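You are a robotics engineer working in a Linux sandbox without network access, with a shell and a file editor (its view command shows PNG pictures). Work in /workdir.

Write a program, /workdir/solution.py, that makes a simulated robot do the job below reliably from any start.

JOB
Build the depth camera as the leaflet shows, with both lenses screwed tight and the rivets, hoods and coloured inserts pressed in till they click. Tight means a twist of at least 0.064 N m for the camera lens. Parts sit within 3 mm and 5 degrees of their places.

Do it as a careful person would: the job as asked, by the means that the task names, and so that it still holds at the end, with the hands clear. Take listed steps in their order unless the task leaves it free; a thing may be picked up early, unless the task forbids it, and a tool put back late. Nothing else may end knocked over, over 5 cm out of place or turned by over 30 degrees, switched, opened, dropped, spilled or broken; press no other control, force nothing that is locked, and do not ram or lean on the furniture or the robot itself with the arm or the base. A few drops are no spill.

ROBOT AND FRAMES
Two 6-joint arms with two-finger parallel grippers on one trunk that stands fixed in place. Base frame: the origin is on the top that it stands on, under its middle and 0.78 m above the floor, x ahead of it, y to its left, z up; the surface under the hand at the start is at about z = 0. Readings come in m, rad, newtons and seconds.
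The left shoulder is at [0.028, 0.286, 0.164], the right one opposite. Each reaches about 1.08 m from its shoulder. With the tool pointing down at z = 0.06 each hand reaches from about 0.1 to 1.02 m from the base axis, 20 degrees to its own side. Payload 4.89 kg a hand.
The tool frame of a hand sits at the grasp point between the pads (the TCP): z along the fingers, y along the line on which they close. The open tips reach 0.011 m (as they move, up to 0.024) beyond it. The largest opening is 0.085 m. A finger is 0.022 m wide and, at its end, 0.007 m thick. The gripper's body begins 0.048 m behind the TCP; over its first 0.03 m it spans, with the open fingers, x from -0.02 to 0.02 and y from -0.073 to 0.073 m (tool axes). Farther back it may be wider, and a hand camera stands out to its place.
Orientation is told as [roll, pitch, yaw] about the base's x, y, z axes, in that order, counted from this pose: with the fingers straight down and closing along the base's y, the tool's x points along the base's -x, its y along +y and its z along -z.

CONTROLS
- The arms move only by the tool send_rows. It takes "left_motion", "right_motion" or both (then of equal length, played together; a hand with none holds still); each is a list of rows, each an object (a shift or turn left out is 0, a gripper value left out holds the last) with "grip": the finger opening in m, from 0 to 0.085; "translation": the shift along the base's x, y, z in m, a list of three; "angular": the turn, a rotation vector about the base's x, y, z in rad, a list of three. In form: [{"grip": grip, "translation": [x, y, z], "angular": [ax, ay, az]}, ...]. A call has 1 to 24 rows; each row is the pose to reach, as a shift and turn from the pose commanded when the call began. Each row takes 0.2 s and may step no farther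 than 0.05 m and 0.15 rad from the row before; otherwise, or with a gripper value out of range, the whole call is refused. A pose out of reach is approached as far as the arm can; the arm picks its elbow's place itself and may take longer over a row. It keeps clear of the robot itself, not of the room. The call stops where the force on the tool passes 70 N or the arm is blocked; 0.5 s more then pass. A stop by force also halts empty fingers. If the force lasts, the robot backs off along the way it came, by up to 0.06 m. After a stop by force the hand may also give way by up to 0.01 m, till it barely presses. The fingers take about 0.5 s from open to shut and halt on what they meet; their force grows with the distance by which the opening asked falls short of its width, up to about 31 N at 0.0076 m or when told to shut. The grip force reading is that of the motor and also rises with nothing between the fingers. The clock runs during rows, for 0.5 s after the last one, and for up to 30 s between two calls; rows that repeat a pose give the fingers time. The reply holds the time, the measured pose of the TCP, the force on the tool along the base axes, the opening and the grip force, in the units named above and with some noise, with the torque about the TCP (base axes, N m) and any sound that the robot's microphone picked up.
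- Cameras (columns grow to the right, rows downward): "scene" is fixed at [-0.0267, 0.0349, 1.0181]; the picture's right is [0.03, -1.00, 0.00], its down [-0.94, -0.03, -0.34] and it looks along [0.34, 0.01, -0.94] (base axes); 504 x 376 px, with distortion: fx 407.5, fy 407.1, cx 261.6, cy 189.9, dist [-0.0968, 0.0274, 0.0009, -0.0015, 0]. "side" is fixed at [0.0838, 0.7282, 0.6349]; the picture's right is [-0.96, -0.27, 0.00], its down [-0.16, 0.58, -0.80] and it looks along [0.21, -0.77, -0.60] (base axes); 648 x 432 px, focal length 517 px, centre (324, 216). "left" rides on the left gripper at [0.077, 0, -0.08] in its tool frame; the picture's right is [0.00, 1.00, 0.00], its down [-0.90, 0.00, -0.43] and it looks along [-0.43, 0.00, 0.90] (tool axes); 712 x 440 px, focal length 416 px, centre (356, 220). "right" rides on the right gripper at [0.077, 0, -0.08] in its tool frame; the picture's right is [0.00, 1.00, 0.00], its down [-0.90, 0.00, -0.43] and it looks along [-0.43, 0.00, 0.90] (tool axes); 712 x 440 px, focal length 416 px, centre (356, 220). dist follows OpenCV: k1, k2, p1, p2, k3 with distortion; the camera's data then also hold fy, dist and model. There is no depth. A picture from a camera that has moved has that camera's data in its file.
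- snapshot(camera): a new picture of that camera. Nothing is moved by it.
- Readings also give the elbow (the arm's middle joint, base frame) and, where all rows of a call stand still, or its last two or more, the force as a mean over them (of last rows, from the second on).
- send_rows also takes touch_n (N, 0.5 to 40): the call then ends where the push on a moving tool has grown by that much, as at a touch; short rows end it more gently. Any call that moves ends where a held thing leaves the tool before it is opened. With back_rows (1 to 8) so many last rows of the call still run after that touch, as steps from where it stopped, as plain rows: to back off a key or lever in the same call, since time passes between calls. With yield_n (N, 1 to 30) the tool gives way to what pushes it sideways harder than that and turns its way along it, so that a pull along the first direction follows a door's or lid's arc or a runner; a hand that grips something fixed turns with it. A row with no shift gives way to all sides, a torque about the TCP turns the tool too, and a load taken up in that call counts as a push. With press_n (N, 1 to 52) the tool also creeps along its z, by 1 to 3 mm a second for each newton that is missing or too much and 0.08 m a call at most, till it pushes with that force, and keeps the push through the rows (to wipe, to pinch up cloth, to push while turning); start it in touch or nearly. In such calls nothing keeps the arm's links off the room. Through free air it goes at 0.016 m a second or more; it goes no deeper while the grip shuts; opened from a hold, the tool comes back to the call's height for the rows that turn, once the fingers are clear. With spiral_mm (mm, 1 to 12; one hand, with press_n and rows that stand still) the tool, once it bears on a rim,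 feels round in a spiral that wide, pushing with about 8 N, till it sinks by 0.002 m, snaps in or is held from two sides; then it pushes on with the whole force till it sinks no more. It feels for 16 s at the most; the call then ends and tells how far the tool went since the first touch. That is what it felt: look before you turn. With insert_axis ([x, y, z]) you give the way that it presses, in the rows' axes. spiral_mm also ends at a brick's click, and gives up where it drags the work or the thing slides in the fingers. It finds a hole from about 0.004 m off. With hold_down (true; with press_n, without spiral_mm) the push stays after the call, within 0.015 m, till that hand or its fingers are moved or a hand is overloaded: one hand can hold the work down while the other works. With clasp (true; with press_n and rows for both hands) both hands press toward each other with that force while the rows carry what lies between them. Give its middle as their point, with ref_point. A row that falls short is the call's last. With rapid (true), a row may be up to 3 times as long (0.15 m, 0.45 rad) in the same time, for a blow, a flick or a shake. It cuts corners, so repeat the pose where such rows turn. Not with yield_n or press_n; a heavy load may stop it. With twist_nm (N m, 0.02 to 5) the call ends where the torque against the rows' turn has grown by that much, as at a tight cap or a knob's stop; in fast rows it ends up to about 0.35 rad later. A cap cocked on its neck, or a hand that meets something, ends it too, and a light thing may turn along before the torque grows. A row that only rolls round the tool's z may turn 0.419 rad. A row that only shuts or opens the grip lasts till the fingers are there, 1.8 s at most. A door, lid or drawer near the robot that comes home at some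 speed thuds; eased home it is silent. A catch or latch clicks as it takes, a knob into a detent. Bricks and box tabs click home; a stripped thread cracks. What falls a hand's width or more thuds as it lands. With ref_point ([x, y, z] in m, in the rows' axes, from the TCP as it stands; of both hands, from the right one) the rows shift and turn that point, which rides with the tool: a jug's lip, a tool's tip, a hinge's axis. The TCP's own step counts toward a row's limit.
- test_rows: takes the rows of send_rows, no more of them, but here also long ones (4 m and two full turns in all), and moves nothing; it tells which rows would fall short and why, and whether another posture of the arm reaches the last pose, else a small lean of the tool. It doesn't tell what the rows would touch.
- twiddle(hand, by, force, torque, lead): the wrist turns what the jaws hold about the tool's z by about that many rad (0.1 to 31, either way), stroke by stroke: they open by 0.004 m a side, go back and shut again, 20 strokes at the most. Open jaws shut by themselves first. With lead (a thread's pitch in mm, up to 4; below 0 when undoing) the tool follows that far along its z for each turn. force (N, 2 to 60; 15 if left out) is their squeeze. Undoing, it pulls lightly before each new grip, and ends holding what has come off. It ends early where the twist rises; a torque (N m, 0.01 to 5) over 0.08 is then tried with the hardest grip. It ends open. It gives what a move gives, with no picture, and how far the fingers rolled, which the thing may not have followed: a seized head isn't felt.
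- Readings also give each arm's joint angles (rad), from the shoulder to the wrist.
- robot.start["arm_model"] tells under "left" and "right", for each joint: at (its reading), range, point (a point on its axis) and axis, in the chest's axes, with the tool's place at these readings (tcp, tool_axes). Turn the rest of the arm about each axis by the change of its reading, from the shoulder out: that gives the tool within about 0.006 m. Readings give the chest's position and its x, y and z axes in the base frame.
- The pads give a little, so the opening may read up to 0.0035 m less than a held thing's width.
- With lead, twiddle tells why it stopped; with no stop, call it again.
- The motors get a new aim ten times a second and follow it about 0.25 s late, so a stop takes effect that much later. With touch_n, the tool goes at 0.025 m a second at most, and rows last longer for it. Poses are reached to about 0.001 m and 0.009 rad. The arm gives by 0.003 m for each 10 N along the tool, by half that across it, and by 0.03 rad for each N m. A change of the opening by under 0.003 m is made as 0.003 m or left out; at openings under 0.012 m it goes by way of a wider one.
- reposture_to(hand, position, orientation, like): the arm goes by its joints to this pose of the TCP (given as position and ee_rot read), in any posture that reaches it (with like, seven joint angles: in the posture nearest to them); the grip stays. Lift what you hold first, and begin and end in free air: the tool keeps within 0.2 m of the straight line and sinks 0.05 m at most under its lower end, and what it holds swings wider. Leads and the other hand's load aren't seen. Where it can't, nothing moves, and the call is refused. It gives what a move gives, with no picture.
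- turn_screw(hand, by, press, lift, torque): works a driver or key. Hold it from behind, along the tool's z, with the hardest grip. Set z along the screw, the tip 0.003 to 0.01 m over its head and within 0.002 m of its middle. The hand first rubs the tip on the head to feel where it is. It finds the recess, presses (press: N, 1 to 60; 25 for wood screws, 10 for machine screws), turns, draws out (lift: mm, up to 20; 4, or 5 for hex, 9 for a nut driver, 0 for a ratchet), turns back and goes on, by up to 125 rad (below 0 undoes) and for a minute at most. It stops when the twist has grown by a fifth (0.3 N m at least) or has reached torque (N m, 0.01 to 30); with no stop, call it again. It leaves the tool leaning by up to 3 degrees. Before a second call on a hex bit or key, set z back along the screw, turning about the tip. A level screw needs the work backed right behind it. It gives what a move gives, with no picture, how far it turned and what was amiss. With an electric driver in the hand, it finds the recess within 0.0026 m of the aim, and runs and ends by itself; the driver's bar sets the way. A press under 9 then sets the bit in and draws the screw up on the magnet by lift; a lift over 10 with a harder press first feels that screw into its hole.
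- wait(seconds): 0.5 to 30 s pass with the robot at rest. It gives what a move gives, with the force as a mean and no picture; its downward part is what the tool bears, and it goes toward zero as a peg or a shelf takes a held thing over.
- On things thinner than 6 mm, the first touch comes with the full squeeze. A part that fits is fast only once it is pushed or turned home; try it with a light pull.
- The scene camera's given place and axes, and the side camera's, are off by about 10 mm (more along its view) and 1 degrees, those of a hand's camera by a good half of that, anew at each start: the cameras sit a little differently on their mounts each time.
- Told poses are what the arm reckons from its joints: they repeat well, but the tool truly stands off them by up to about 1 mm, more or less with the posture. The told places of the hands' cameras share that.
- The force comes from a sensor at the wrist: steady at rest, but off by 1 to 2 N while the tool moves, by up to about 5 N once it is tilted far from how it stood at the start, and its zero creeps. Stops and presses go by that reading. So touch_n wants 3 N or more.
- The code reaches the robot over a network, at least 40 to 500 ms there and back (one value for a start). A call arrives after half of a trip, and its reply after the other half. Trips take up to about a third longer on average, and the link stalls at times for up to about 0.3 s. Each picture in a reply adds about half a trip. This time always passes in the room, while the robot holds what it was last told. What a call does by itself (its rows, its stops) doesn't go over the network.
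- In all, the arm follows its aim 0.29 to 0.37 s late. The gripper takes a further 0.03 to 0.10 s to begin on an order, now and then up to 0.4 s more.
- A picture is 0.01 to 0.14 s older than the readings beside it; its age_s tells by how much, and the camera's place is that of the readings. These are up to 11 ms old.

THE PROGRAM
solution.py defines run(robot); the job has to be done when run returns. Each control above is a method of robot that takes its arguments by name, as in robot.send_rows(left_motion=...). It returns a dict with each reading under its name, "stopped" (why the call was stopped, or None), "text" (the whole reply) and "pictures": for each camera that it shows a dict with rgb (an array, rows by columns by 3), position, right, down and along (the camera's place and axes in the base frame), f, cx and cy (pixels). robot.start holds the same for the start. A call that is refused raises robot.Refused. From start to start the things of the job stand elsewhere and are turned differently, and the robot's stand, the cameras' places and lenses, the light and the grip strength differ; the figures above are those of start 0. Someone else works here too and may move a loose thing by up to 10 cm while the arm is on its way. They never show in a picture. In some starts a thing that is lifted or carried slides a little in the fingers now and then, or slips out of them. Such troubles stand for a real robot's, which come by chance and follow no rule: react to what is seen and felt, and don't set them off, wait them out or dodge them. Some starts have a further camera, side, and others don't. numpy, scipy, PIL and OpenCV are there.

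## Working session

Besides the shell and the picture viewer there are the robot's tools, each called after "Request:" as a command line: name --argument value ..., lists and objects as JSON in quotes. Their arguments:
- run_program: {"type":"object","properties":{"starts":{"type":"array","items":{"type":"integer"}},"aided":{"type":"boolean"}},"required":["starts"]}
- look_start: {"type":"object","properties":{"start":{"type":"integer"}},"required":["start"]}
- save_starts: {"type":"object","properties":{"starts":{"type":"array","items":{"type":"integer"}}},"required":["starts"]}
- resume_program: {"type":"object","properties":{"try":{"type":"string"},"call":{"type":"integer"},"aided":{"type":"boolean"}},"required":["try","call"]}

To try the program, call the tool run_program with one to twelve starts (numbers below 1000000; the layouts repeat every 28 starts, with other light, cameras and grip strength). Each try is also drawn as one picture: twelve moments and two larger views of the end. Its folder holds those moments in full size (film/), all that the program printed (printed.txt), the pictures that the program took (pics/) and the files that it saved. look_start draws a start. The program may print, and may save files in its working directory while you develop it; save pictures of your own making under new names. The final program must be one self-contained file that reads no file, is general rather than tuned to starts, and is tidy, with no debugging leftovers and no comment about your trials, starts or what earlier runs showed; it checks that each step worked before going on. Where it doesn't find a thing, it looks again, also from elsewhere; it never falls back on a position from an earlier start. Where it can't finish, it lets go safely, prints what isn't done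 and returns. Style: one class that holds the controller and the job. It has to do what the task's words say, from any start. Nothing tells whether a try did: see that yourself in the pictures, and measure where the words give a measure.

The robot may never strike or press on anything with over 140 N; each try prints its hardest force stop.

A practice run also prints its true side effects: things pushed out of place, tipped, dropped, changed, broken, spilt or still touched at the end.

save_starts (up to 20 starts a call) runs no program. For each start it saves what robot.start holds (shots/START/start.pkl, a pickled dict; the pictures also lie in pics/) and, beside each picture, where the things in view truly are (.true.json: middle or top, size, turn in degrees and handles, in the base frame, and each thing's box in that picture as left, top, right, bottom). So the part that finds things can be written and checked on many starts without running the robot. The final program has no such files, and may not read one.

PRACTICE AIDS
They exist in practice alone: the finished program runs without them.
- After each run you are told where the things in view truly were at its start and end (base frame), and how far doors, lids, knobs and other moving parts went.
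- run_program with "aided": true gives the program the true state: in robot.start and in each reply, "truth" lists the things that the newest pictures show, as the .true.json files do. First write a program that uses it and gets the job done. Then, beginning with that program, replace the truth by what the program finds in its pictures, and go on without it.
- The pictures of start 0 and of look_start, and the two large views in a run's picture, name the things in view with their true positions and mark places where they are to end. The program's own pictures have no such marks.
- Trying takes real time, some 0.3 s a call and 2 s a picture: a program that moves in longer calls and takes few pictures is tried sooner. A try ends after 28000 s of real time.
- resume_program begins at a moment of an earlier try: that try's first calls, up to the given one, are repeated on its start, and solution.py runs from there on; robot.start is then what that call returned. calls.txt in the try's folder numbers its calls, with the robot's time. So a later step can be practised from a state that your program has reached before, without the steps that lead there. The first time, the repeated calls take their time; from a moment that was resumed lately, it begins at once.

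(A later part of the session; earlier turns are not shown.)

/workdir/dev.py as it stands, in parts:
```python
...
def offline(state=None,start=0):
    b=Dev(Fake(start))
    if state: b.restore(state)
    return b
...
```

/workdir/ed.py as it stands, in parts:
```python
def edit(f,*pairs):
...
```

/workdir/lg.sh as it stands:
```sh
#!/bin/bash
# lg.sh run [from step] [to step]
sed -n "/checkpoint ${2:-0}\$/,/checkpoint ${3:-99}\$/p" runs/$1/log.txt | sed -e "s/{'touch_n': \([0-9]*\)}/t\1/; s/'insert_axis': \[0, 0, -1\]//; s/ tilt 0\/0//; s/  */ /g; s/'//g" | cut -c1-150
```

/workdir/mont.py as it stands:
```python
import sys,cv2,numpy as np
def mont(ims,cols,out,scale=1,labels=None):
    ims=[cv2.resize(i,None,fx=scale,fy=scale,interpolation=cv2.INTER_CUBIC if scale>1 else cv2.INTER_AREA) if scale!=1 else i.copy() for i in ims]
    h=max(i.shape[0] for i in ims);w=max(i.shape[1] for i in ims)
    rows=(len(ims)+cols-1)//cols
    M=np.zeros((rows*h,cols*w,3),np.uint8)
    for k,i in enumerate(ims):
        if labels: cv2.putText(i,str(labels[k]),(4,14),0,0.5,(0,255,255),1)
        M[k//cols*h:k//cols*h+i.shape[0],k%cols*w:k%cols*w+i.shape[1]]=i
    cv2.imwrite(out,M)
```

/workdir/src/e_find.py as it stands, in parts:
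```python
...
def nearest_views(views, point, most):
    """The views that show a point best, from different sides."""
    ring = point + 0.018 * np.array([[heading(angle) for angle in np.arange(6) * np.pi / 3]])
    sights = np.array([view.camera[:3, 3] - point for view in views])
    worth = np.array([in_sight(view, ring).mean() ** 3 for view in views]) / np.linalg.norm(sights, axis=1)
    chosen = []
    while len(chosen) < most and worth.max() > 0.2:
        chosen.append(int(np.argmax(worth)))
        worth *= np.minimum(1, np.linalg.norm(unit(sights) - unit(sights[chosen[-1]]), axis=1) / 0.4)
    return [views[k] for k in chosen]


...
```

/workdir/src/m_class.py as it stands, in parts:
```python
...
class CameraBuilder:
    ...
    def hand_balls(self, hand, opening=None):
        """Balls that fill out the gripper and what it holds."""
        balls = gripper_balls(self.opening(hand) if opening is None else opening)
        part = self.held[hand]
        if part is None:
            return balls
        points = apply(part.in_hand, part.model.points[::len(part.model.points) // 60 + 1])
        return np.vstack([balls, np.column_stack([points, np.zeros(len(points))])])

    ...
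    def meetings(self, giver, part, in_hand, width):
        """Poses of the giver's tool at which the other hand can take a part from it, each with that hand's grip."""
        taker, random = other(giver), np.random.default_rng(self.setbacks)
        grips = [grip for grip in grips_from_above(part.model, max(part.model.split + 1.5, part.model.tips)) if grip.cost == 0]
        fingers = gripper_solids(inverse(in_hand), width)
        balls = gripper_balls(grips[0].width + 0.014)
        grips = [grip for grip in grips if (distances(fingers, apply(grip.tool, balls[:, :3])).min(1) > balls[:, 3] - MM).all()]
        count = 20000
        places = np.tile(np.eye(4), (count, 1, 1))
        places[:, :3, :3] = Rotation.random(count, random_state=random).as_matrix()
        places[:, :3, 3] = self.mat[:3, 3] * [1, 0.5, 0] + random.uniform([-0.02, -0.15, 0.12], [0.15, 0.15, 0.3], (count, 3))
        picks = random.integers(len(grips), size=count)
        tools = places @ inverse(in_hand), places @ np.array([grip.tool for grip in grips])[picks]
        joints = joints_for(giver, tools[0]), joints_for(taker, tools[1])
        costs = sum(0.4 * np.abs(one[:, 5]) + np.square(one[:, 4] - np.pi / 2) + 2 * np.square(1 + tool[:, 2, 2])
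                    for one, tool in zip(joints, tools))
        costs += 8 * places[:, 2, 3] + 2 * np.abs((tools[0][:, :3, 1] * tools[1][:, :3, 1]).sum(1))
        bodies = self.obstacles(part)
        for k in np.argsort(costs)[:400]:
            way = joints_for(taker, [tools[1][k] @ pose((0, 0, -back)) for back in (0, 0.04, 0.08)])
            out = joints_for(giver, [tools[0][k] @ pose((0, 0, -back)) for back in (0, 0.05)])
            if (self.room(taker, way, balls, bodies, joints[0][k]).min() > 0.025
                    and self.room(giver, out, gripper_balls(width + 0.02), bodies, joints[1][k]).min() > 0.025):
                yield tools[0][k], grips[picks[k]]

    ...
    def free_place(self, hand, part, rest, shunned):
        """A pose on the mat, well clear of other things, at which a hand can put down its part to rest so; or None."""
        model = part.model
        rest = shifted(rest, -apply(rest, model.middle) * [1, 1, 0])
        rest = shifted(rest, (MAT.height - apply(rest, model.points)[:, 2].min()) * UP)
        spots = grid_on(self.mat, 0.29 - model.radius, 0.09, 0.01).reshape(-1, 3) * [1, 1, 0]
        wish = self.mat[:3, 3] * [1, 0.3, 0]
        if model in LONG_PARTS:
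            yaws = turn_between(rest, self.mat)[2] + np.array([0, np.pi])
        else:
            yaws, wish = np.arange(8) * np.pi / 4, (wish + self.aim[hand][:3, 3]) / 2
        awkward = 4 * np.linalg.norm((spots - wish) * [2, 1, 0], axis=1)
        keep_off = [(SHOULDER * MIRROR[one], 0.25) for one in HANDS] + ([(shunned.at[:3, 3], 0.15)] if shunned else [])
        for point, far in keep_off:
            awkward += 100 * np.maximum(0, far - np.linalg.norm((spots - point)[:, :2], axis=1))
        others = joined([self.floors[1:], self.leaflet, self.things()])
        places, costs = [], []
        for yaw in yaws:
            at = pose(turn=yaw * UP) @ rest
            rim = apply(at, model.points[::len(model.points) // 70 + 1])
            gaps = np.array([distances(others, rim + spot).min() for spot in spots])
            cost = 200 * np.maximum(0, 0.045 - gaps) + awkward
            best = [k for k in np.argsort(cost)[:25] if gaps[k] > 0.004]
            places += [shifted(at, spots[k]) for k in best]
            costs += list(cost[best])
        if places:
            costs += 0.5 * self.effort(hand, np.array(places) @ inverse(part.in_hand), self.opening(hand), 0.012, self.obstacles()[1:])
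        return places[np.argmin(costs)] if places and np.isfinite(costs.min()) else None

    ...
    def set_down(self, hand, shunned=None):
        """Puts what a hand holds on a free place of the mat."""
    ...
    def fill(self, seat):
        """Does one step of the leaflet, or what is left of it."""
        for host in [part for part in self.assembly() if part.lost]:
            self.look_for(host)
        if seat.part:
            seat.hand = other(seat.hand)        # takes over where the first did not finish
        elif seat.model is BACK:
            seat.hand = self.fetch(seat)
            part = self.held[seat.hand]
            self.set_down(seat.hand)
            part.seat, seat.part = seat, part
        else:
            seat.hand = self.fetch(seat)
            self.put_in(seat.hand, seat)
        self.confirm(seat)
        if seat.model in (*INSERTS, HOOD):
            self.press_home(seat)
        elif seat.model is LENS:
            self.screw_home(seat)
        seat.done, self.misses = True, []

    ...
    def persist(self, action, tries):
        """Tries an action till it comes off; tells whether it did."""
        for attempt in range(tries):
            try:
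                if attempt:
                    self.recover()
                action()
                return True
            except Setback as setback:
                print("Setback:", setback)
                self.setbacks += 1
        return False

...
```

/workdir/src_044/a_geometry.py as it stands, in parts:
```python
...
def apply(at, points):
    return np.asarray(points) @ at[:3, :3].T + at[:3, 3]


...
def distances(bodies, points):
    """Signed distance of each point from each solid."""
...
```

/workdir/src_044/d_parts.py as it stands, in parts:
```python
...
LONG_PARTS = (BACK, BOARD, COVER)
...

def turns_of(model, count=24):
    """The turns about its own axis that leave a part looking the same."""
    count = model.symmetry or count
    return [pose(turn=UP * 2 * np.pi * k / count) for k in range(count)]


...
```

```bash
cd /workdir; ./lg.sh 046_start119 2 4 | grep -v " cmd"; echo; ./lg.sh 046_start115 1 2 ; echo; ./lg.sh 046_start116 0 1; echo; ./lg.sh 046_start117 2 4 | grep -B12 -A8 SETBACK
```

```text
154 241 == checkpoint 2
164 250 inspect l image sensor flat share 0.87 moved [ 0.2 -0.5 1. ] err[ 0.3 -0.2 1.2]
164 250 take seat l cost 0.5 lean 0.20 open 24/38
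179 269 host board 3 shares [0.74, 0.72] moved [-0.2 -0.1 -0.7] err[-0.6 0.2 -0.1]
179 269 hold [-0.2 0. 0.7] dip 0.0 after err[-0.2 -0.1 0.9]
187 281 release at [0. 0.2 0.3] F [-0.6 -0.9 0.7]
199 290 host board 3 shares [0.74, 0.73] moved [0.1 0.2 0.6] err[-0.5 0.4 0.5]
199 290 confirm share 0.82 [ 0.1 -0.2 0.3] err[0.5 0.4 0.7]
199 290 == checkpoint 3
209 301 inspect l image sensor flat share 0.75 moved [ 0.2 -0.3 0.6] err[ 0.1 -0.2 0.9]
209 301 take seat l cost -0.3 lean 0.00 open 24/38
224 318 host board 3 shares [0.77, 0.82] moved [ 0.3 0.2 -0.4] err[-0.2 0.5 0.1]
224 318 hold [ 0. 0. -0.2] dip 0.0 after err[0.3 0.5 1.6]
229 325 release at [-0.2 0.2 0.8] F [-0.1 -0.4 0.8]
241 335 host board 3 shares [0.79, 0.82] moved [ 0.1 -0. 0.2] err[-0.2 0.5 0.3]
241 335 confirm share 0.72 [-0.3 0.2 0.4] err[-0.1 -0.5 0.6]
241 335 == checkpoint 4

107 174 == checkpoint 1
119 189 inspect l circuit board flat share 0.79 moved [-0.3 0.4 0.1] err[-0.2 -0.3 0.1]
119 189 take seat l cost 0.5 lean 0.00 open 44/58
131 206 host back 2 shares [0.65, 0.76] moved [-0.3 0. 1. ] err[-0.1 -0.3 1.2]
131 206 posts 0.69 err[-0.1 -0.2 0.4]
131 206 hold [0.2 0. 0.4] dip -0.1 after err[-0. 0. 0.3]
141 223 cmd l t4 [ 271.6 -105.2 56.1] F [-0.1 -0.5 1.8] Mz -0.01 15 ; 
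142 225 cmd l t8 [ 271.8 -104.8 52.5] F [-0.8 -0.2 2.2] Mz -0.01 7 ; 
143 226 cmd l t11 [ 271.7 -104.8 52.3] F [-0.3 -0.2 1.8] Mz -0.04 6 ; 
143 226 release at [-0.2 -0.1 4.9] F [-0.3 -0.2 1.8]
162 248 cmd l t3 [270.3 -39.1 67.4] F [-0.8 -1.4 1.3] Mz 0.01 8 ; 
163 250 cmd l {press_n: 6} [270.1 -39.2 67.2] F [-2.1 -0.3 5.8] Mz 0.0 
179 269 cmd l t3 [270.7 -38.4 67.4] F [-0.2 -0.3 2.9] Mz 0.0 7 ; 
180 271 cmd l {press_n: 6} [270.6 -38.4 67.2] F [-0.7 0. 4.9] Mz 0.0 
191 282 confirm share 0.77/0.59 [ 272. -104.5 32.3] z[-0.005, -0.053, 0.999] yaw-89.1 err[-0.1 0.3 0.3] tilt 3/3
191 282 confirm share 0.77/0.59 [ 272. -104.5 32.3] z[-0.005, -0.053, 0.999] yaw-89.1 err[-0.1 0.3 0.3] tilt 3/3
191 282 confirm share 0.77/0.59 [ 272. -104.5 32.3] z[-0.005, -0.053, 0.999] yaw-89.1 err[-0.1 0.3 0.3] tilt 3/3
191 282 !! SETBACK 1 the circuit board does not sit in its place
206 301 inspect r circuit board TILTED share 0.83 moved [ 0.4 -0.4 -0.3] err[ 0.4 -0.1 -0. ] tilt 3/3
206 301 take seat r cost 3.0 lean 0.05 open 44/58
218 317 host back 2 shares [0.65, 0.79] moved [0.3 0.2 0.5] err[0.2 0.1 0.9]
218 317 posts 0.57 err[ 0.3 -0.2 0.3]
218 317 hold [0.5 0.1 0.5] dip 0.1 after err[ 0.5 0.2 -0.3] tilt 1/1
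226 332 cmd r t4 [271.4 -80.8 48.5] F [-0.3 0. 0.7] Mz 0.01 20 ; 
226 332 release at [ 0.2 -0.5 1.7] F [-0.3 0. 0.7]
238 342 confirm share 0.80/0.58 [ 272.3 -104.6 26.7] z[-0.005, 0.003, 1.0] yaw-89.5 err[ 0.2 -0.6 -0.3]
238 342 == checkpoint 2

74 112 == checkpoint 0
86 160 inspect r camera back flat share 0.71 moved [ 0.5 -0. -0.2] err[-0.1 0. 0.9]
86 160 take seat r cost 0.6 lean 0.00 open 55/69
92 172 DROP r [281.5 -17.9 70.9] rows 5 stopped in row 5 (righ since grip 2.0 None
92 172 !! SETBACK 0 the camera back is not in the fingers
95 176 look for camera back
114 208 found [281.4 -18. 6.4] z[0.0, -0.0, 1.0] yaw-89.7 err[-0.6 -0. 0.7] lost []
126 225 inspect l camera back flat share 0.73 moved [-0.1 -0. 0.4] err[-0.7 -0. 1.1]
126 225 take seat l cost 0.6 lean 0.00 open 55/69
135 242 cmd l t4 [322. 87.1 45.6] F [-0.4 0. -4.3] Mz -0.01 5 ; 
137 245 set down camera back [321.7 86.9 6. ] z[0.0, -0.0, 1.0] yaw-89.9
147 254 confirm share 0.67/0.63 [322.8 87.3 18.5] z[-0.012, -0.124, 0.992] yaw-91.4 err[-0.4 0.6 0.6] tilt 7/7
147 254 !! SETBACK 0 the camera back does not sit in its place
161 273 inspect l camera back TILTED share 0.70 moved [ 0.4 -0.1 -0.4] err[0. 0.5 0.1] tilt 7/7
161 273 take seat l cost 1.3 lean 0.12 open 55/69
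170 288 cmd l t4 [321.9 87.1 46.6] F [ 0.4 0.3 -4.1] Mz 0.0 5 ; 
172 292 set down camera back [321.7 86.9 6. ] z[0.0, 0.0, 1.0] yaw-89.9
182 301 confirm share 0.70/0.65 [322.9 86. 18.1] z[-0.008, -0.119, 0.993] yaw-90.8 err[-0.3 -0.5 0.2] tilt 7/7
182 301 !! SETBACK 0 the camera back does not sit in its place
197 323 inspect r camera back TILTED share 0.69 moved [-0.1 0.2 -0.1] err[-0.4 -0.3 0. ] tilt 7/7
197 323 take seat r cost 2.1 lean 0.12 open 55/69
206 342 cmd r t4 [281.8 -4.1 30.5] F [ 0. 0.1 -4.8] Mz 0.01 16 ; 
208 345 set down camera back [281.8 -3.2 6. ] z[0.0, 0.0, 1.0] yaw-89.9
218 354 confirm share 0.71/0.66 [281.9 -3.1 6.3] z[0.004, -0.003, 1.0] yaw-89.8 err[ 0. -0.2 0.6]
218 354 == checkpoint 1

148 247 == checkpoint 2
158 259 inspect l image sensor flat share 0.75 moved [ 0.6 -0.2 0.4] err[ 0.8 -0.2 0.1]
158 259 take seat l cost -1.1 lean 0.00 open 24/38
173 277 host board 3 shares [0.76, 0.81] moved [0. 0.3 0.1] err[ 0.7 -0.6 -0. ]
173 277 hold [0. 0. 0.2] dip 0.0 after err[ 0.6 -0.1 -0. ] tilt 0/1
180 288 cmd l t4 [202.9 199.8 65.5] F [-0.6 0. 0.4] Mz 0.01 6 ; 
181 289 cmd l t8 [203. 199.7 65.5] F [-0.2 -0.1 0.9] Mz 0.0 4 ; 
182 291 cmd l t11 [203.1 199.7 65.5] F [-0.5 0.1 0.8] Mz 0.02 5 ; 
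183 308 cmd l {press_n: 9, spiral_mm: 4, } [202.7 199.1 65.3] F [-5.5 9.4 8.9] Mz -0.07 
185 312 !! SETBACK 2 the image sensor does not go in
194 318 host board 3 shares [0.78, 0.76] moved [-0.3 -0.5 0.1] err[ 0.5 -0.2 0.1]
194 318 hold [-0. 0. 3.5] dip 0.0 after err[0.4 0.1 0.6] tilt 0/1
199 326 cmd l t4 [202.5 199.3 65.2] F [-0.2 0.4 0.7] Mz 0.02 9 ; 
199 326 release at [ 0.3 0.2 -0.4] F [-0.2 0.4 0.7]
211 337 host board 3 shares [0.76, 0.78] moved [ 0.1 0.1 -0.1] err[ 0.6 -0.1 -0.1]
211 337 confirm share 0.72 [0.7 0.4 0.3] err[ 0.5 -0.1 0.2]
211 337 == checkpoint 3
222 352 inspect l image sensor TILTED share 0.81 moved [ 0.8 -0.4 0.3] err[0.2 0.2 0.1] tilt 20/20
```

```bash
cd /workdir; grep -h "prepared" runs/04[0-6]*/log.txt | cut -d' ' -f3- | sort | uniq -c; ./lg.sh 046_start116 2 6 | grep -v " cmd" | grep "look\|found\|inspect\|SETB"; cat > t2.py <<'E'
from dev import *
b=offline('046_start116/state_0.pkl')
for p in b.parts: print(p.model.name,p.lost,None if p.at is None else apply(p.at,p.model.middle)*1e3)
E
python t2.py
```

```text
      2 prepared, lost ['camera lens']
     31 prepared, lost []
268 421 inspect l image sensor flat share 0.72 moved [0.2 0.5 0.7] err[0.2 0.5 1. ]
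273 431 !! SETBACK 2 the image sensor is not in the fingers
276 434 look for image sensor
293 458 found [426.8 -28.1 6.1] z[-0.0, -0.0, 1.0] yaw53.3 err[-0.2 0.9 0.4] lost []
303 471 inspect r image sensor flat share 0.78 moved [-0.1 -0.6 0.1] err[-0.3 0.2 0.5]
347 530 inspect l image sensor flat share 0.76 moved [ 1.1 -0.4 0.7] err[0.6 0.2 0.7]
395 597 inspect r dot projector flat share 0.84 moved [ 0.5 -0.5 0. ] err[ 0.2 -0.3 0.6]
440 656 inspect l heat sink flat share 0.77 moved [ 2.4 -0. 0.5] err[ 0.8 0.1 -0.4]
camera back False [281.39 -17.93  28.15]
circuit board False [432.15 102.13  18.  ]
image sensor False [375.    15.01  15.3 ]
image sensor False [239.49 119.62  14.99]
dot projector False [335.63 -79.81  15.61]
heat sink False [320.36 130.15  14.11]
camera cover False [ 435.28 -258.31   22.49]
push rivet False [389.47 -70.26  19.01]
push rivet False [235.78 -53.98  18.81]
projector window False [364.92 327.35   8.92]
status lens False [ 324.24 -223.88   12.01]
camera lens False [ 215.92 -216.69   20.76]
camera lens False [ 320.5  -346.95   20.89]
lens hood False [ 296.9  -155.38   22.82]
lens hood False [320.98 258.56  23.41]
```

```bash
cd /workdir; cat > e1.py <<'E'
from ed import edit
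edit('src/m_class.py',
('''            rim = apply(at, model.points[::len(model.points) // 70 + 1])
            gaps = np.array([distances(others, rim + spot).min() for spot in spots])
''','''            points = apply(at, bulk(model))
            gaps = np.array([distances(others, points + spot).min() for spot in spots])
'''),
('''        points = apply(part.in_hand, part.model.points[::len(part.model.points) // 60 + 1])
''','''        points = apply(part.in_hand, bulk(part.model))
'''),
('''            self.set_down(seat.hand)
''','''            self.set_down(seat.hand, part if part.misfits else None)
'''),
('''        """A pose on the mat, well clear of other things, at which a hand can put down its part to rest so; or None."""''',
'''        """A pose on the mat, well clear of other things, at which a hand can put down its part to rest so; or None.

        It keeps far from where the shunned part lay.
        """'''))
edit('src/d_parts.py',('''def turns_of(''','''def bulk(model):
    """A few points on the edges of a part, and within the outline of a long one."""
    points = model.points[::len(model.points) // 60 + 1]
    return np.vstack([points, points * [1, 0.33, 1]]) if model in LONG_PARTS else points


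def turns_of('''))
E
python e1.py; ./mk.sh; grep -h -A1 "look for \(camera back\|circuit board\|camera cover\)" runs/0[2-4]*/log.txt | grep found | cut -c1-130; grep -h "SETBACK.*not in the fingers" runs/0[3-4]*/log.txt | sed 's/.*SETBACK [0-9]* //' | sort | uniq -c; ls runs | wc -l
```

```text
2084 lines
295 540   found [195.9  44.8  23.8] z[0.0, -0.0, 1.0] yaw-91.7 err[-0.1  0.8 -0.2] tilt 0/0 lost []
499 933   found [237.1  31.2  18.6] z[0.463, -0.01, 0.886] yaw-92.1 err[-1.   0.  -0.3] tilt 28/27 lost []
322 577   found [334.7  52.6  24.5] z[0.0, 0.0, 1.0] yaw-94.1 err[-0.3  0.6  0.5] tilt 0/0 lost []
343 614   found [334.3  52.3  24.4] z[-0.0, -0.0, 1.0] yaw-94.2 err[-0.7  0.3  0.4] tilt 0/0 lost []
365 660   found [334.5  52.2  24.3] z[0.0, 0.0, 1.0] yaw-94.2 err[-0.5  0.2  0.3] tilt 0/0 lost []
387 704   found [334.5  52.4  24.1] z[0.0, 0.0, 1.0] yaw-94.2 err[-0.5  0.4  0.1] tilt 0/0 lost []
408 743   found [334.3  52.2  24.2] z[-0.0, -0.0, 1.0] yaw-94.2 err[-0.7  0.2  0.2] tilt 0/0 lost []
429 784   found [334.6  52.5  24.7] z[-0.0, 0.0, 1.0] yaw-94.1 err[-0.4  0.5  0.7] tilt 0/0 lost []
450 824   found [334.5  52.2  24.5] z[-0.0, -0.0, 1.0] yaw-94.1 err[-0.5  0.2  0.5] tilt 0/0 lost []
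472 867   found [334.4  51.9  23.9] z[0.0, 0.0, 1.0] yaw-94.3 err[-0.6 -0.  -0.1] tilt 0/0 lost []
494 910   found [334.7  52.3  24.3] z[-0.0, 0.0, 1.0] yaw-94.1 err[-0.3  0.3  0.3] tilt 0/0 lost []
326 703   found [265.9 -99.6  23.6] z[0.0, -0.0, 1.0] yaw86.7 err[-0.1  0.4 -0.4] tilt 0/0 lost []
305 702   found [277.9  -1.9  27.1] z[0.0, -0.0, 1.0] yaw-87.6 err[0.9 0.1 0.1] tilt 0/0 lost ['dot projector']
272 518   found [264.4  57.2   5.8] z[0.0, -0.0, 1.0] yaw-87.6 err[-0.6  0.1 -0.2] tilt 0/0 lost []
76 202   found [213.2 197.6   5.4] z[-0.019, -0.01, 1.0] yaw-0.6 err[-0.2 -0.7  0.7] tilt 1/1 lost []
275 527   found [292.1  30.    5.9] z[0.0, -0.0, 1.0] yaw-87.8 err[ 0.1 -0.  -0.1] tilt 0/0 lost []
305 570   found [ 490.9 -150.8    3.3] z[0.113, 0.0, 0.994] yaw88.4 err[-0.1  0.2 -0.8] tilt 7/7 lost ['status lens']
331 637   found [ 479.7 -187.4    4.9] z[0.148, -0.001, 0.989] yaw88.5 err[ 0.3 -0.4 -0.3] tilt 9/9 lost []
369 735   found [ 482.8 -148.5    3.3] z[0.135, -0.005, 0.991] yaw88.4 err[ 0.1 -0.6 -0.9] tilt 8/8 lost []
385 784   found [ 483.4 -187.7    3.9] z[0.135, 0.002, 0.991] yaw88.6 err[ 0.7 -0.7 -0.3] tilt 8/8 lost []
412 848   found [ 474.3 -152.4    4.9] z[0.179, 0.001, 0.984] yaw89.2 err[ 0.4 -0.4 -0.4] tilt 10/11 lost []
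450 940   found [ 491.  -189.1    2.8] z[0.116, 0.003, 0.993] yaw89.9 err[-0.1 -1.1 -0.3] tilt 7/7 lost []
466 984   found [ 479.7 -151.7    4.2] z[0.161, -0.001, 0.987] yaw89.9 err[ 0.5  0.2 -0. ] tilt 9/10 lost []
494 1050   found [ 482.7 -191.6    3.8] z[0.14, -0.001, 0.99] yaw90.0 err[ 0.1 -0.6 -0.3] tilt 8/9 lost []
532 1146   found [ 483.5 -152.     3.5] z[0.14, -0.001, 0.99] yaw89.9 err[-0.1 -0.  -0.6] tilt 8/9 lost []
549 1196   found [ 483.6 -191.7    4. ] z[0.139, -0.001, 0.99] yaw89.9 err[-0.   0.3 -0.2] tilt 8/9 lost []
576 1266   found [ 473.7 -155.     5.1] z[0.195, -0.001, 0.981] yaw89.9 err[ 0.1  0.  -0.2] tilt 11/12 lost []
612 1353   found [ 491.8 -191.5    2.8] z[0.117, -0.0, 0.993] yaw89.9 err[ 0.8 -0.5 -0.3] tilt 7/7 lost []
628 1399   found [ 479.9 -154.7    4.2] z[0.158, -0.002, 0.987] yaw89.8 err[ 0.6 -0.7  0. ] tilt 9/10 lost []
654 1464   found [ 483.  -194.5    3.7] z[0.138, 0.001, 0.99] yaw89.9 err[ 0.4 -0.4 -0.5] tilt 8/9 lost []
689 1552   found [ 483.9 -154.6    3.3] z[0.137, -0.002, 0.991] yaw89.9 err[ 0.3 -0.6 -0.9] tilt 8/9 lost []
707 1600   found [ 484.3 -193.8    4.2] z[0.138, -0.0, 0.99] yaw90.0 err[0.7 0.2 0.1] tilt 8/9 lost []
734 1668   found [ 474.7 -157.6    5.2] z[0.189, -0.0, 0.982] yaw89.8 err[-0.  -0.6 -0.1] tilt 11/11 lost []
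785 1795   found [ 467.3 -164.2    5.8] z[0.0, 0.0, 1.0] yaw92.0 err[ 0.3 -0.2 -0.2] tilt 0/0 lost []
812 1864   found [ 479.9 -199.9    4.2] z[0.144, -0.0, 0.99] yaw91.9 err[ 0.4  0.1 -1. ] tilt 8/9 lost []
850 1964   found [ 482.7 -162.3    3.9] z[0.136, 0.002, 0.991] yaw91.9 err[ 0.  -0.2 -0.2] tilt 8/8 lost []
867 2018   found [ 481.6 -201.1    4.5] z[0.152, 0.001, 0.988] yaw91.7 err[-0.8 -0.1  0.3] tilt 9/8 lost []
893 2084   found [ 483.4 -163.     4.2] z[0.131, 0.0, 0.991] yaw91.7 err[ 0.7 -0.9  0. ] tilt 8/8 lost []
934 2186   found [ 483.9 -201.9    3.4] z[0.129, 0.005, 0.992] yaw91.8 err[ 0.   0.2 -0.8] tilt 7/8 lost []
950 2235   found [ 485.  -163.1    3.6] z[0.127, 0.0, 0.992] yaw91.6 err[ 0.1 -0.1 -0.5] tilt 7/8 lost []
976 2298   found [ 474.7 -199.4    5.2] z[0.164, -0.003, 0.986] yaw91.3 err[ 0.5 -0.4 -0. ] tilt 9/11 lost []
1028 2432   found [ 481.8 -198.     4.5] z[0.133, 0.001, 0.991] yaw93.0 err[ 0.1 -0.   0.3] tilt 8/8 lost []
1054 2493   found [ 471.2 -162.1    5.7] z[-0.0, 0.0, 1.0] yaw93.1 err[ 0.2 -0.1 -0.3] tilt 0/0 lost []
1092 2587   found [ 482.9 -198.4    2.9] z[0.113, 0.002, 0.994] yaw92.8 err[ 0.8 -0.4 -1.2] tilt 6/8 lost []
1109 2641   found [ 471.  -161.3    6. ] z[0.0, 0.0, 1.0] yaw92.9 err[ 0.  -0.3 -0. ] tilt 0/0 lost []
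310 592   found [ 464.6 -201.2    4.8] z[-0.0, 0.0, 1.0] yaw88.2 err[ 0.6 -0.2 -1.2] tilt 0/0 lost ['status lens']
102 228   found [431.1  99.8  14.5] z[0.0, 0.0, 1.0] yaw-84.0 err[-1.9 -1.2  0.5] tilt 0/0 lost []
106 243   found [152.2 -52.4   0.5] z[-0.0, -0.0, 1.0] yaw88.3 err[ 0.2 -0.4  0.5] tilt 0/0 lost []
122 291   found [175.8 -48.9   0.3] z[-0.0, -0.0, 1.0] yaw88.5 err[-0.2  0.1  0.3] tilt 0/0 lost []
138 337   found [190.  -43.2   0.6] z[-0.0, 0.0, 1.0] yaw90.1 err[ 0.  -0.2  0.6] tilt 0/0 lost []
155 386   found [190.2 -34.9  -0.1] z[-0.0, 0.0, 1.0] yaw90.1 err[-0.8  0.1 -0.1] tilt 0/0 lost []
171 431   found [190.5 -34.7  -0.1] z[-0.0, 0.0, 1.0] yaw90.0 err[-0.5  0.3 -0.1] tilt 0/0 lost []
187 477   found [190.7 -34.2   0.9] z[-0.0, 0.0, 1.0] yaw89.9 err[-0.3 -0.2  0.9] tilt 0/0 lost []
203 524   found [190.8 -34.    0.2] z[-0.0, 0.0, 1.0] yaw89.9 err[-0.2  0.   0.2] tilt 0/0 lost []
220 573   found [190.5 -33.9   0.2] z[-0.0, 0.0, 1.0] yaw89.9 err[-0.5  0.1  0.2] tilt 0/0 lost []
238 623   found [191.1 -34.5   0. ] z[-0.0, 0.0, 1.0] yaw90.0 err[0.1 0.5 0. ] tilt 0/0 lost []
254 669   found [190.5 -34.4   0.5] z[-0.0, 0.0, 1.0] yaw90.0 err[-0.5 -0.4  0.5] tilt 0/0 lost []
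271 718   found [190.6 -34.2   0.4] z[-0.0, 0.0, 1.0] yaw90.0 err[-0.4 -0.2  0.4] tilt 0/0 lost []
287 765   found [191.1 -34.5   0.5] z[-0.0, 0.0, 1.0] yaw90.0 err[0.1 0.5 0.5] tilt 0/0 lost []
303 812   found [191.  -34.2   0.4] z[-0.0, -0.0, 1.0] yaw90.0 err[-0.   0.8  0.4] tilt 0/0 lost []
320 862   found [191.  -34.6   0. ] z[-0.0, 0.0, 1.0] yaw90.1 err[0.  0.4 0. ] tilt 0/0 lost []
336 908   found [191.  -34.4   0.2] z[-0.0, -0.0, 1.0] yaw89.9 err[0.  0.6 0.2] tilt 0/0 lost []
353 959   found [191.1 -34.2   0.4] z[-0.0, 0.0, 1.0] yaw90.1 err[ 0.1 -0.2  0.4] tilt 0/0 lost []
372 1011   found [191.9 -34.    0.5] z[-0.082, 0.0, 0.997] yaw90.0 err[0.6 0.  0.5] tilt 5/0 lost []
389 1066   found [191.9 -26.    0.6] z[-0.043, 0.001, 0.999] yaw90.0 err[-0.3  0.   0.6] tilt 2/0 lost []
406 1118   found [191.9 -27.6   0.5] z[-0.041, -0.001, 0.999] yaw90.0 err[-0.2  0.4  0.5] tilt 2/0 lost []
423 1166   found [191.9 -27.5   0.9] z[-0.0, -0.0, 1.0] yaw89.9 err[-0.1  0.5  0.9] tilt 0/0 lost []
439 1212   found [191.8 -27.9   0.4] z[-0.0, -0.0, 1.0] yaw89.9 err[-0.2  0.1  0.4] tilt 0/0 lost []
455 1258   found [192.1 -28.1   0.6] z[-0.0, -0.0, 1.0] yaw89.9 err[ 0.1 -0.1  0.6] tilt 0/0 lost []
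472 1308   found [192.2 -28.2   0.5] z[-0.047, 0.002, 0.999] yaw89.9 err[ 0.  -0.2  0.5] tilt 3/0 lost []
488 1357   found [192.3 -25.2   0.6] z[-0.0, 0.0, 1.0] yaw89.9 err[ 0.3 -0.2  0.6] tilt 0/0 lost []
310 603   found [ 398.3 -279.     5.3] z[-0.0, 0.0, 1.0] yaw-90.0 err[ 0.3 -0.  -0.7] tilt 0/0 lost []
99 229   found [379.8   2.1  14.4] z[0.0, 0.0, 1.0] yaw-90.3 err[-0.2  0.1  0.4] tilt 0/0 lost []
102 220   found [338.4  -6.9   6.4] z[-0.0, -0.0, 1.0] yaw-89.7 err[0.4 0.1 0.4] tilt 0/0 lost []
315 651   found [ 396.3 -277.2    5.5] z[-0.0, 0.0, 1.0] yaw-90.6 err[ 1.3 -0.2 -0.5] tilt 0/0 lost []
100 223   found [381.2 201.9  14.4] z[0.0, 0.0, 1.0] yaw-90.5 err[-0.8 -0.1  0.4] tilt 0/0 lost []
319 598   found [416.6 -55.5   5.9] z[0.0, 0.0, 1.0] yaw82.7 err[-0.4 -0.5 -0.1] tilt 0/0 lost []
111 186   found [231.9  81.6   7. ] z[-0.0, 0.0, 1.0] yaw-90.3 err[-0.1 -0.4  1.2] tilt 0/0 lost []
148 222   found [434.3 101.6  14.3] z[0.0, 0.0, 1.0] yaw-90.4 err[-0.7  0.6  0.3] tilt 0/0 lost []
454 615   found [ 465.1 -173.7    4.9] z[-0.0, 0.0, 1.0] yaw88.0 err[ 0.1  0.3 -1.1] tilt 0/0 lost []
114 208   found [281.4 -18.    6.4] z[0.0, -0.0, 1.0] yaw-89.7 err[-0.6 -0.   0.7] tilt 0/0 lost []
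      3 the camera back is not in the fingers
      2 the camera cover is not in the fingers
      6 the circuit board is not in the fingers
      3 the dot projector is not in the fingers
      3 the heat sink is not in the fingers
      5 the image sensor is not in the fingers
      1 the lens hood is not in the fingers
      5 the projector window is not in the fingers
      4 the push rivet is not in the fingers
      1 the status lens is not in the fingers
116
```

```bash
cd /workdir; cat > e1.py <<'E'
from ed import edit
edit('src/e_find.py',
('''    sights = np.array([view.camera[:3, 3] - point for view in views])
''','''    sights = np.reshape([view.camera[:3, 3] - point for view in views], (-1, 3))
'''),
('worth.max() > 0.2','worth.max(initial=0) > 0.2'))
edit('src/m_class.py',
('''        count = 20000
''','''        if not grips:
            return
        count = 20000
'''),
('''            except Setback as setback:
''','''            except (Setback, ValueError) as setback:        # ValueError: a calculation had nothing to go on
'''))
E
python e1.py; python build.py; python names.py; awk '{l=length($0); if(l>120) a++; if(l>125) b++; if(l>130) c++} END{print a,b,c}' solution.py; for f in src/*.py; do awk -v f=$f 'length($0)>120{print f":"NR": "$0}' $f; done | sed 's/^src\///; s/_[a-z]*\.py//; s/:  */: /' | wc; which pyflakes flake8 black pycodestyle
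```

```text
1967 lines
attrs? set()
52 30 13
     52     885    6447which: no pyflakes in (/usr/local/sbin:/usr/local/bin:/usr/sbin:/usr/bin:/sbin:/bin)
which: no flake8 in (/usr/local/sbin:/usr/local/bin:/usr/sbin:/usr/bin:/sbin:/bin)
which: no black in (/usr/local/sbin:/usr/local/bin:/usr/sbin:/usr/bin:/sbin:/bin)
which: no pycodestyle in (/usr/local/sbin:/usr/local/bin:/usr/sbin:/usr/bin:/sbin:/bin)
```

```bash
cd /workdir; for f in src/*.py; do awk -v f=$f 'length($0)>120{print f":"NR": "$0}' $f; done | sed 's/^src\///; s/_[a-z]*\.py//; s/:  */: /'
```

```text
b:89: pieces += [box(22, 7, tip - 38, tip, 0, side * (half + 3.5)), box(16, 6, tip - 40, tip - 6, 0, side * (half + 10)),
b:96: rods = [solids([disc(2 * radius / MM, -20, np.linalg.norm(end - start) / MM + 20)], frame(start[0], np.ones(3), (end - start)[0]))
d:13: POSTS = shape([disc(13, 21, 42.3, -86), disc(10, 21, 42.3, 86), *both_ends(lambda x: disc(5.3, 42.5, 42.5, x), 86)], 0.7)
d:116: tool = tool_down((np.sign(lean) * 0.005, 0, height), 0, lean) @ pose((np.sign(lean) * PAD_HALF_WIDTH, 0, -tip_reach(width)))
e:7: x, y = np.meshgrid(np.arange(-half_length, half_length + 1e-6, step), np.arange(-half_width, half_width + 1e-6, step))
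e:171: rests.append([pose(turn=lean * np.cross(UP, unit(downhill))) @ turn for turn in rests[0] for lean in (0.25, 0.45)])
e:192: return best_of(resting_fit(model, at @ pose(turn=half * UP), views, others, supports, (8, 5, 3, 2, 1)) for half in (0, np.pi))
e:216: rough = best_of(fit(model, at @ pose(model.middle) @ turn @ pose(-model.middle), nearest_views(views, at[:3, 3], 4),
e:218: for rise in (0.005, 0.02, 0.04) for at in oblongs(views, model, area, height + rise, 1) for turn in turns)
e:219: found = best_of([found, rough and either_way(model, rough.at, nearest_views(views, rough.at[:3, 3], 7), others, supports)])
e:242: for colour in dict.fromkeys(model.colour for model in sorted(models, key=lambda model: (model.colour == "grey", -model.radius))):
e:251: taken = any(np.linalg.norm(apply(one.at, one.model.middle) - point) < 0.02 for one in leaders if one.merit > 4)
e:253: here = [find_small(model, point, views, known, supports, toppled) for model in SMALL_PARTS if model in wanted]
m:25: self.seats = [Record(model=model, at=pose((x * MM, 0, z * MM)), part=None, hand=None, done=False) for model, x, z in STEPS]
m:142: rows.append({"translation": (at[:3, 3] - start[:3, 3]).tolist(), "angular": turn_between(start, at).tolist()})
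m:175: if np.linalg.norm(error) < tolerance * (1 + attempt / 8) and np.linalg.norm(twist) < 0.004 * (1 + attempt / 4):
m:218: joints = (joints[:-1, None] + np.array([1, 2, 3])[:, None] / 3 * np.diff(joints, axis=0)[:, None]).reshape(-1, 6)
m:242: yield straight(start, up) + there + there[-1:] + sweep(hand, via, ends[1]) + straight(over, target)
m:274: view.blockers = joined([TRUNK, self.leaflet] + [arm_solids(one, self.joints(one), self.opening(one)) for one in HANDS])
m:299: (self.random.choice(spots) + self.random.choice(spots)) / 2, far * self.random.uniform(0.9, 1.15))
m:310: worth = np.minimum(1, far / np.linalg.norm(local, axis=1)) * np.interp(sight[:, 2], [0.45, 0.7, 0.96, 1], [0, 1, 1, 0.5])
m:327: costs = [np.abs(offer.joints - self.joints(offer.hand)).max() + 9 * hands.index(offer.hand) for offer in chosen]
m:335: views = self.look_from(hand, [[aiming(tool, point, far + back) @ pose((0, aside * far, 0)) for back in (0, 0.03, 0.07, 0.12)]
m:381: views += self.scan(HANDS[::-1], grid_on(shifted(self.mat, 0.015 * UP), 0.38, 0.18, 0.04).reshape(-1, 3), 0.36, 3, 9)
m:382: mat = search(MAT, self.mat, views, grid_on(pose(), 0.02, 0.02, 0.002).reshape(-1, 3), np.linspace(-0.05, 0.05, 11)).at
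m:404: for found in find_parts([part.model for part in lost], views, area, known, doubtful, self.supports(kinds[0]), toppled):
m:411: points = np.vstack([grid_on(one.at, 0.09, 0.012, 0.0225).reshape(-1, 3) for one in self.standing() if one.model in LONG_PARTS])
m:461: same = best_of(resting_fit(model, at, views, others, supports, (5, 3, 2, 1)) for at in leanings(model, part.at))
m:518: cost += grip.cost + 2 * (play < 0.01) + (len(hands) == 1) * np.linalg.norm(turn_between(self.aim[hand], tool))
m:537: grips = [grip for grip in grips_from_above(part.model, max(part.model.split + 1.5, part.model.tips)) if grip.cost == 0]
m:540: grips = [grip for grip in grips if (distances(fingers, apply(grip.tool, balls[:, :3])).min(1) > balls[:, 3] - MM).all()]
m:546: places[:, :3, 3] = self.mat[:3, 3] * [1, 0.5, 0] + random.uniform([-0.02, -0.15, 0.12], [0.15, 0.15, 0.3], (count, 3))
m:572: best = next((grasp for grasp in self.grasps(part, grips_from_above(model), hands, "seat")[:40] if model is BACK
m:584: if self.reachable(wish.hand, [wish.tool], wish.width, wish.opening, solids(one.model.pieces, one.at))[0] < MM:
m:619: costs += 0.5 * self.effort(hand, np.array(places) @ inverse(part.in_hand), self.opening(hand), 0.012, self.obstacles()[1:])
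m:650: views = [Record(**{**vars(view), "camera": inverse(view.tool) @ view.camera, "blockers": fingers}) for view in views]
m:654: slid = best_of(fit(part.model, turned(slid, np.zeros(3), (0, dip, 0)), views, (10, 6, 4, 2, 1, 1), slack=IN_PADS)
m:702: return 50 * squeeze + np.linalg.norm((top + way - self.mat[:3, 3]) * [2, 1, 0]) + 0.02 * self.random.random()
m:704: ways = sorted((far * heading(angle) for far in (0.02, 0.04) for angle in np.arange(16) * np.pi / 8), key=awkward)
m:709: costs = np.array([sum(self.effort(hand, shifted(tools, shift), 0.004, 0, self.obstacles(part)) for shift in (0 * way, way))
m:729: ways = [[part.at @ grip.tool @ pose(shift)] for shift in ((0, -0.04, -0.07), (0, 0.04, -0.07), (-0.01, 0, -0.035))]
m:775: grasp = self.plan(part, seat, [draft.hand]) if draft.part is part else self.to_move(draft.part, [draft.hand])
m:805: ways = [[shifted(above(entry + up), side * aside * across) for up in (0.055, 0.09, 0.14) for aside in (0.11, 0.085)]
m:808: ways = [[shifted(above(entry + up), aside * across) for up in (0.035, 0.06, 0.09)] for aside in (-0.05, 0.05, 0)]
m:843: found = best_of(fit(model, found.at @ pose(turn=half * UP), views, (2, 1), self.things(part)) for half in (0, np.pi))
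m:844: rises = apply(found.at, [[x, y, 0] for x in (-0.1, 0.1) for y in (-0.02, 0.02)])[:, 2] - MAT.height - seat.at[2, 3]
m:845: in_line = angle_between(found.at[:3, 0], part.at[:3, 0]) < 0.1 and np.abs(found.at - part.at)[:2, 3].max() < 0.003
m:849: self.press_on(hand, apply(found.at, [end, 0, model.pieces[model is BOARD][[2, 5]].sum()]), 0.0, [6], self.clicks)
m:865: """Presses on a point of the assembly with the fingertips, harder each time, till more than so many clicks are heard."""
m:868: costs += [2 * abs(tool[:3, 1] @ self.host().at[:3, 0]) + np.linalg.norm(turn_between(self.aim[hand], tool)) for tool in tools]
m:883: self.press_on(seat.hand, apply(part.at, model.height * UP), 0.026 if model is HOOD else 0.0, (18, 34, 50, 52), seat.clicks)
m:905: if room[start:start + count + 1].all() and np.abs(np.diff(rolls[start:start + count + 1])).max() < 0.3]
```

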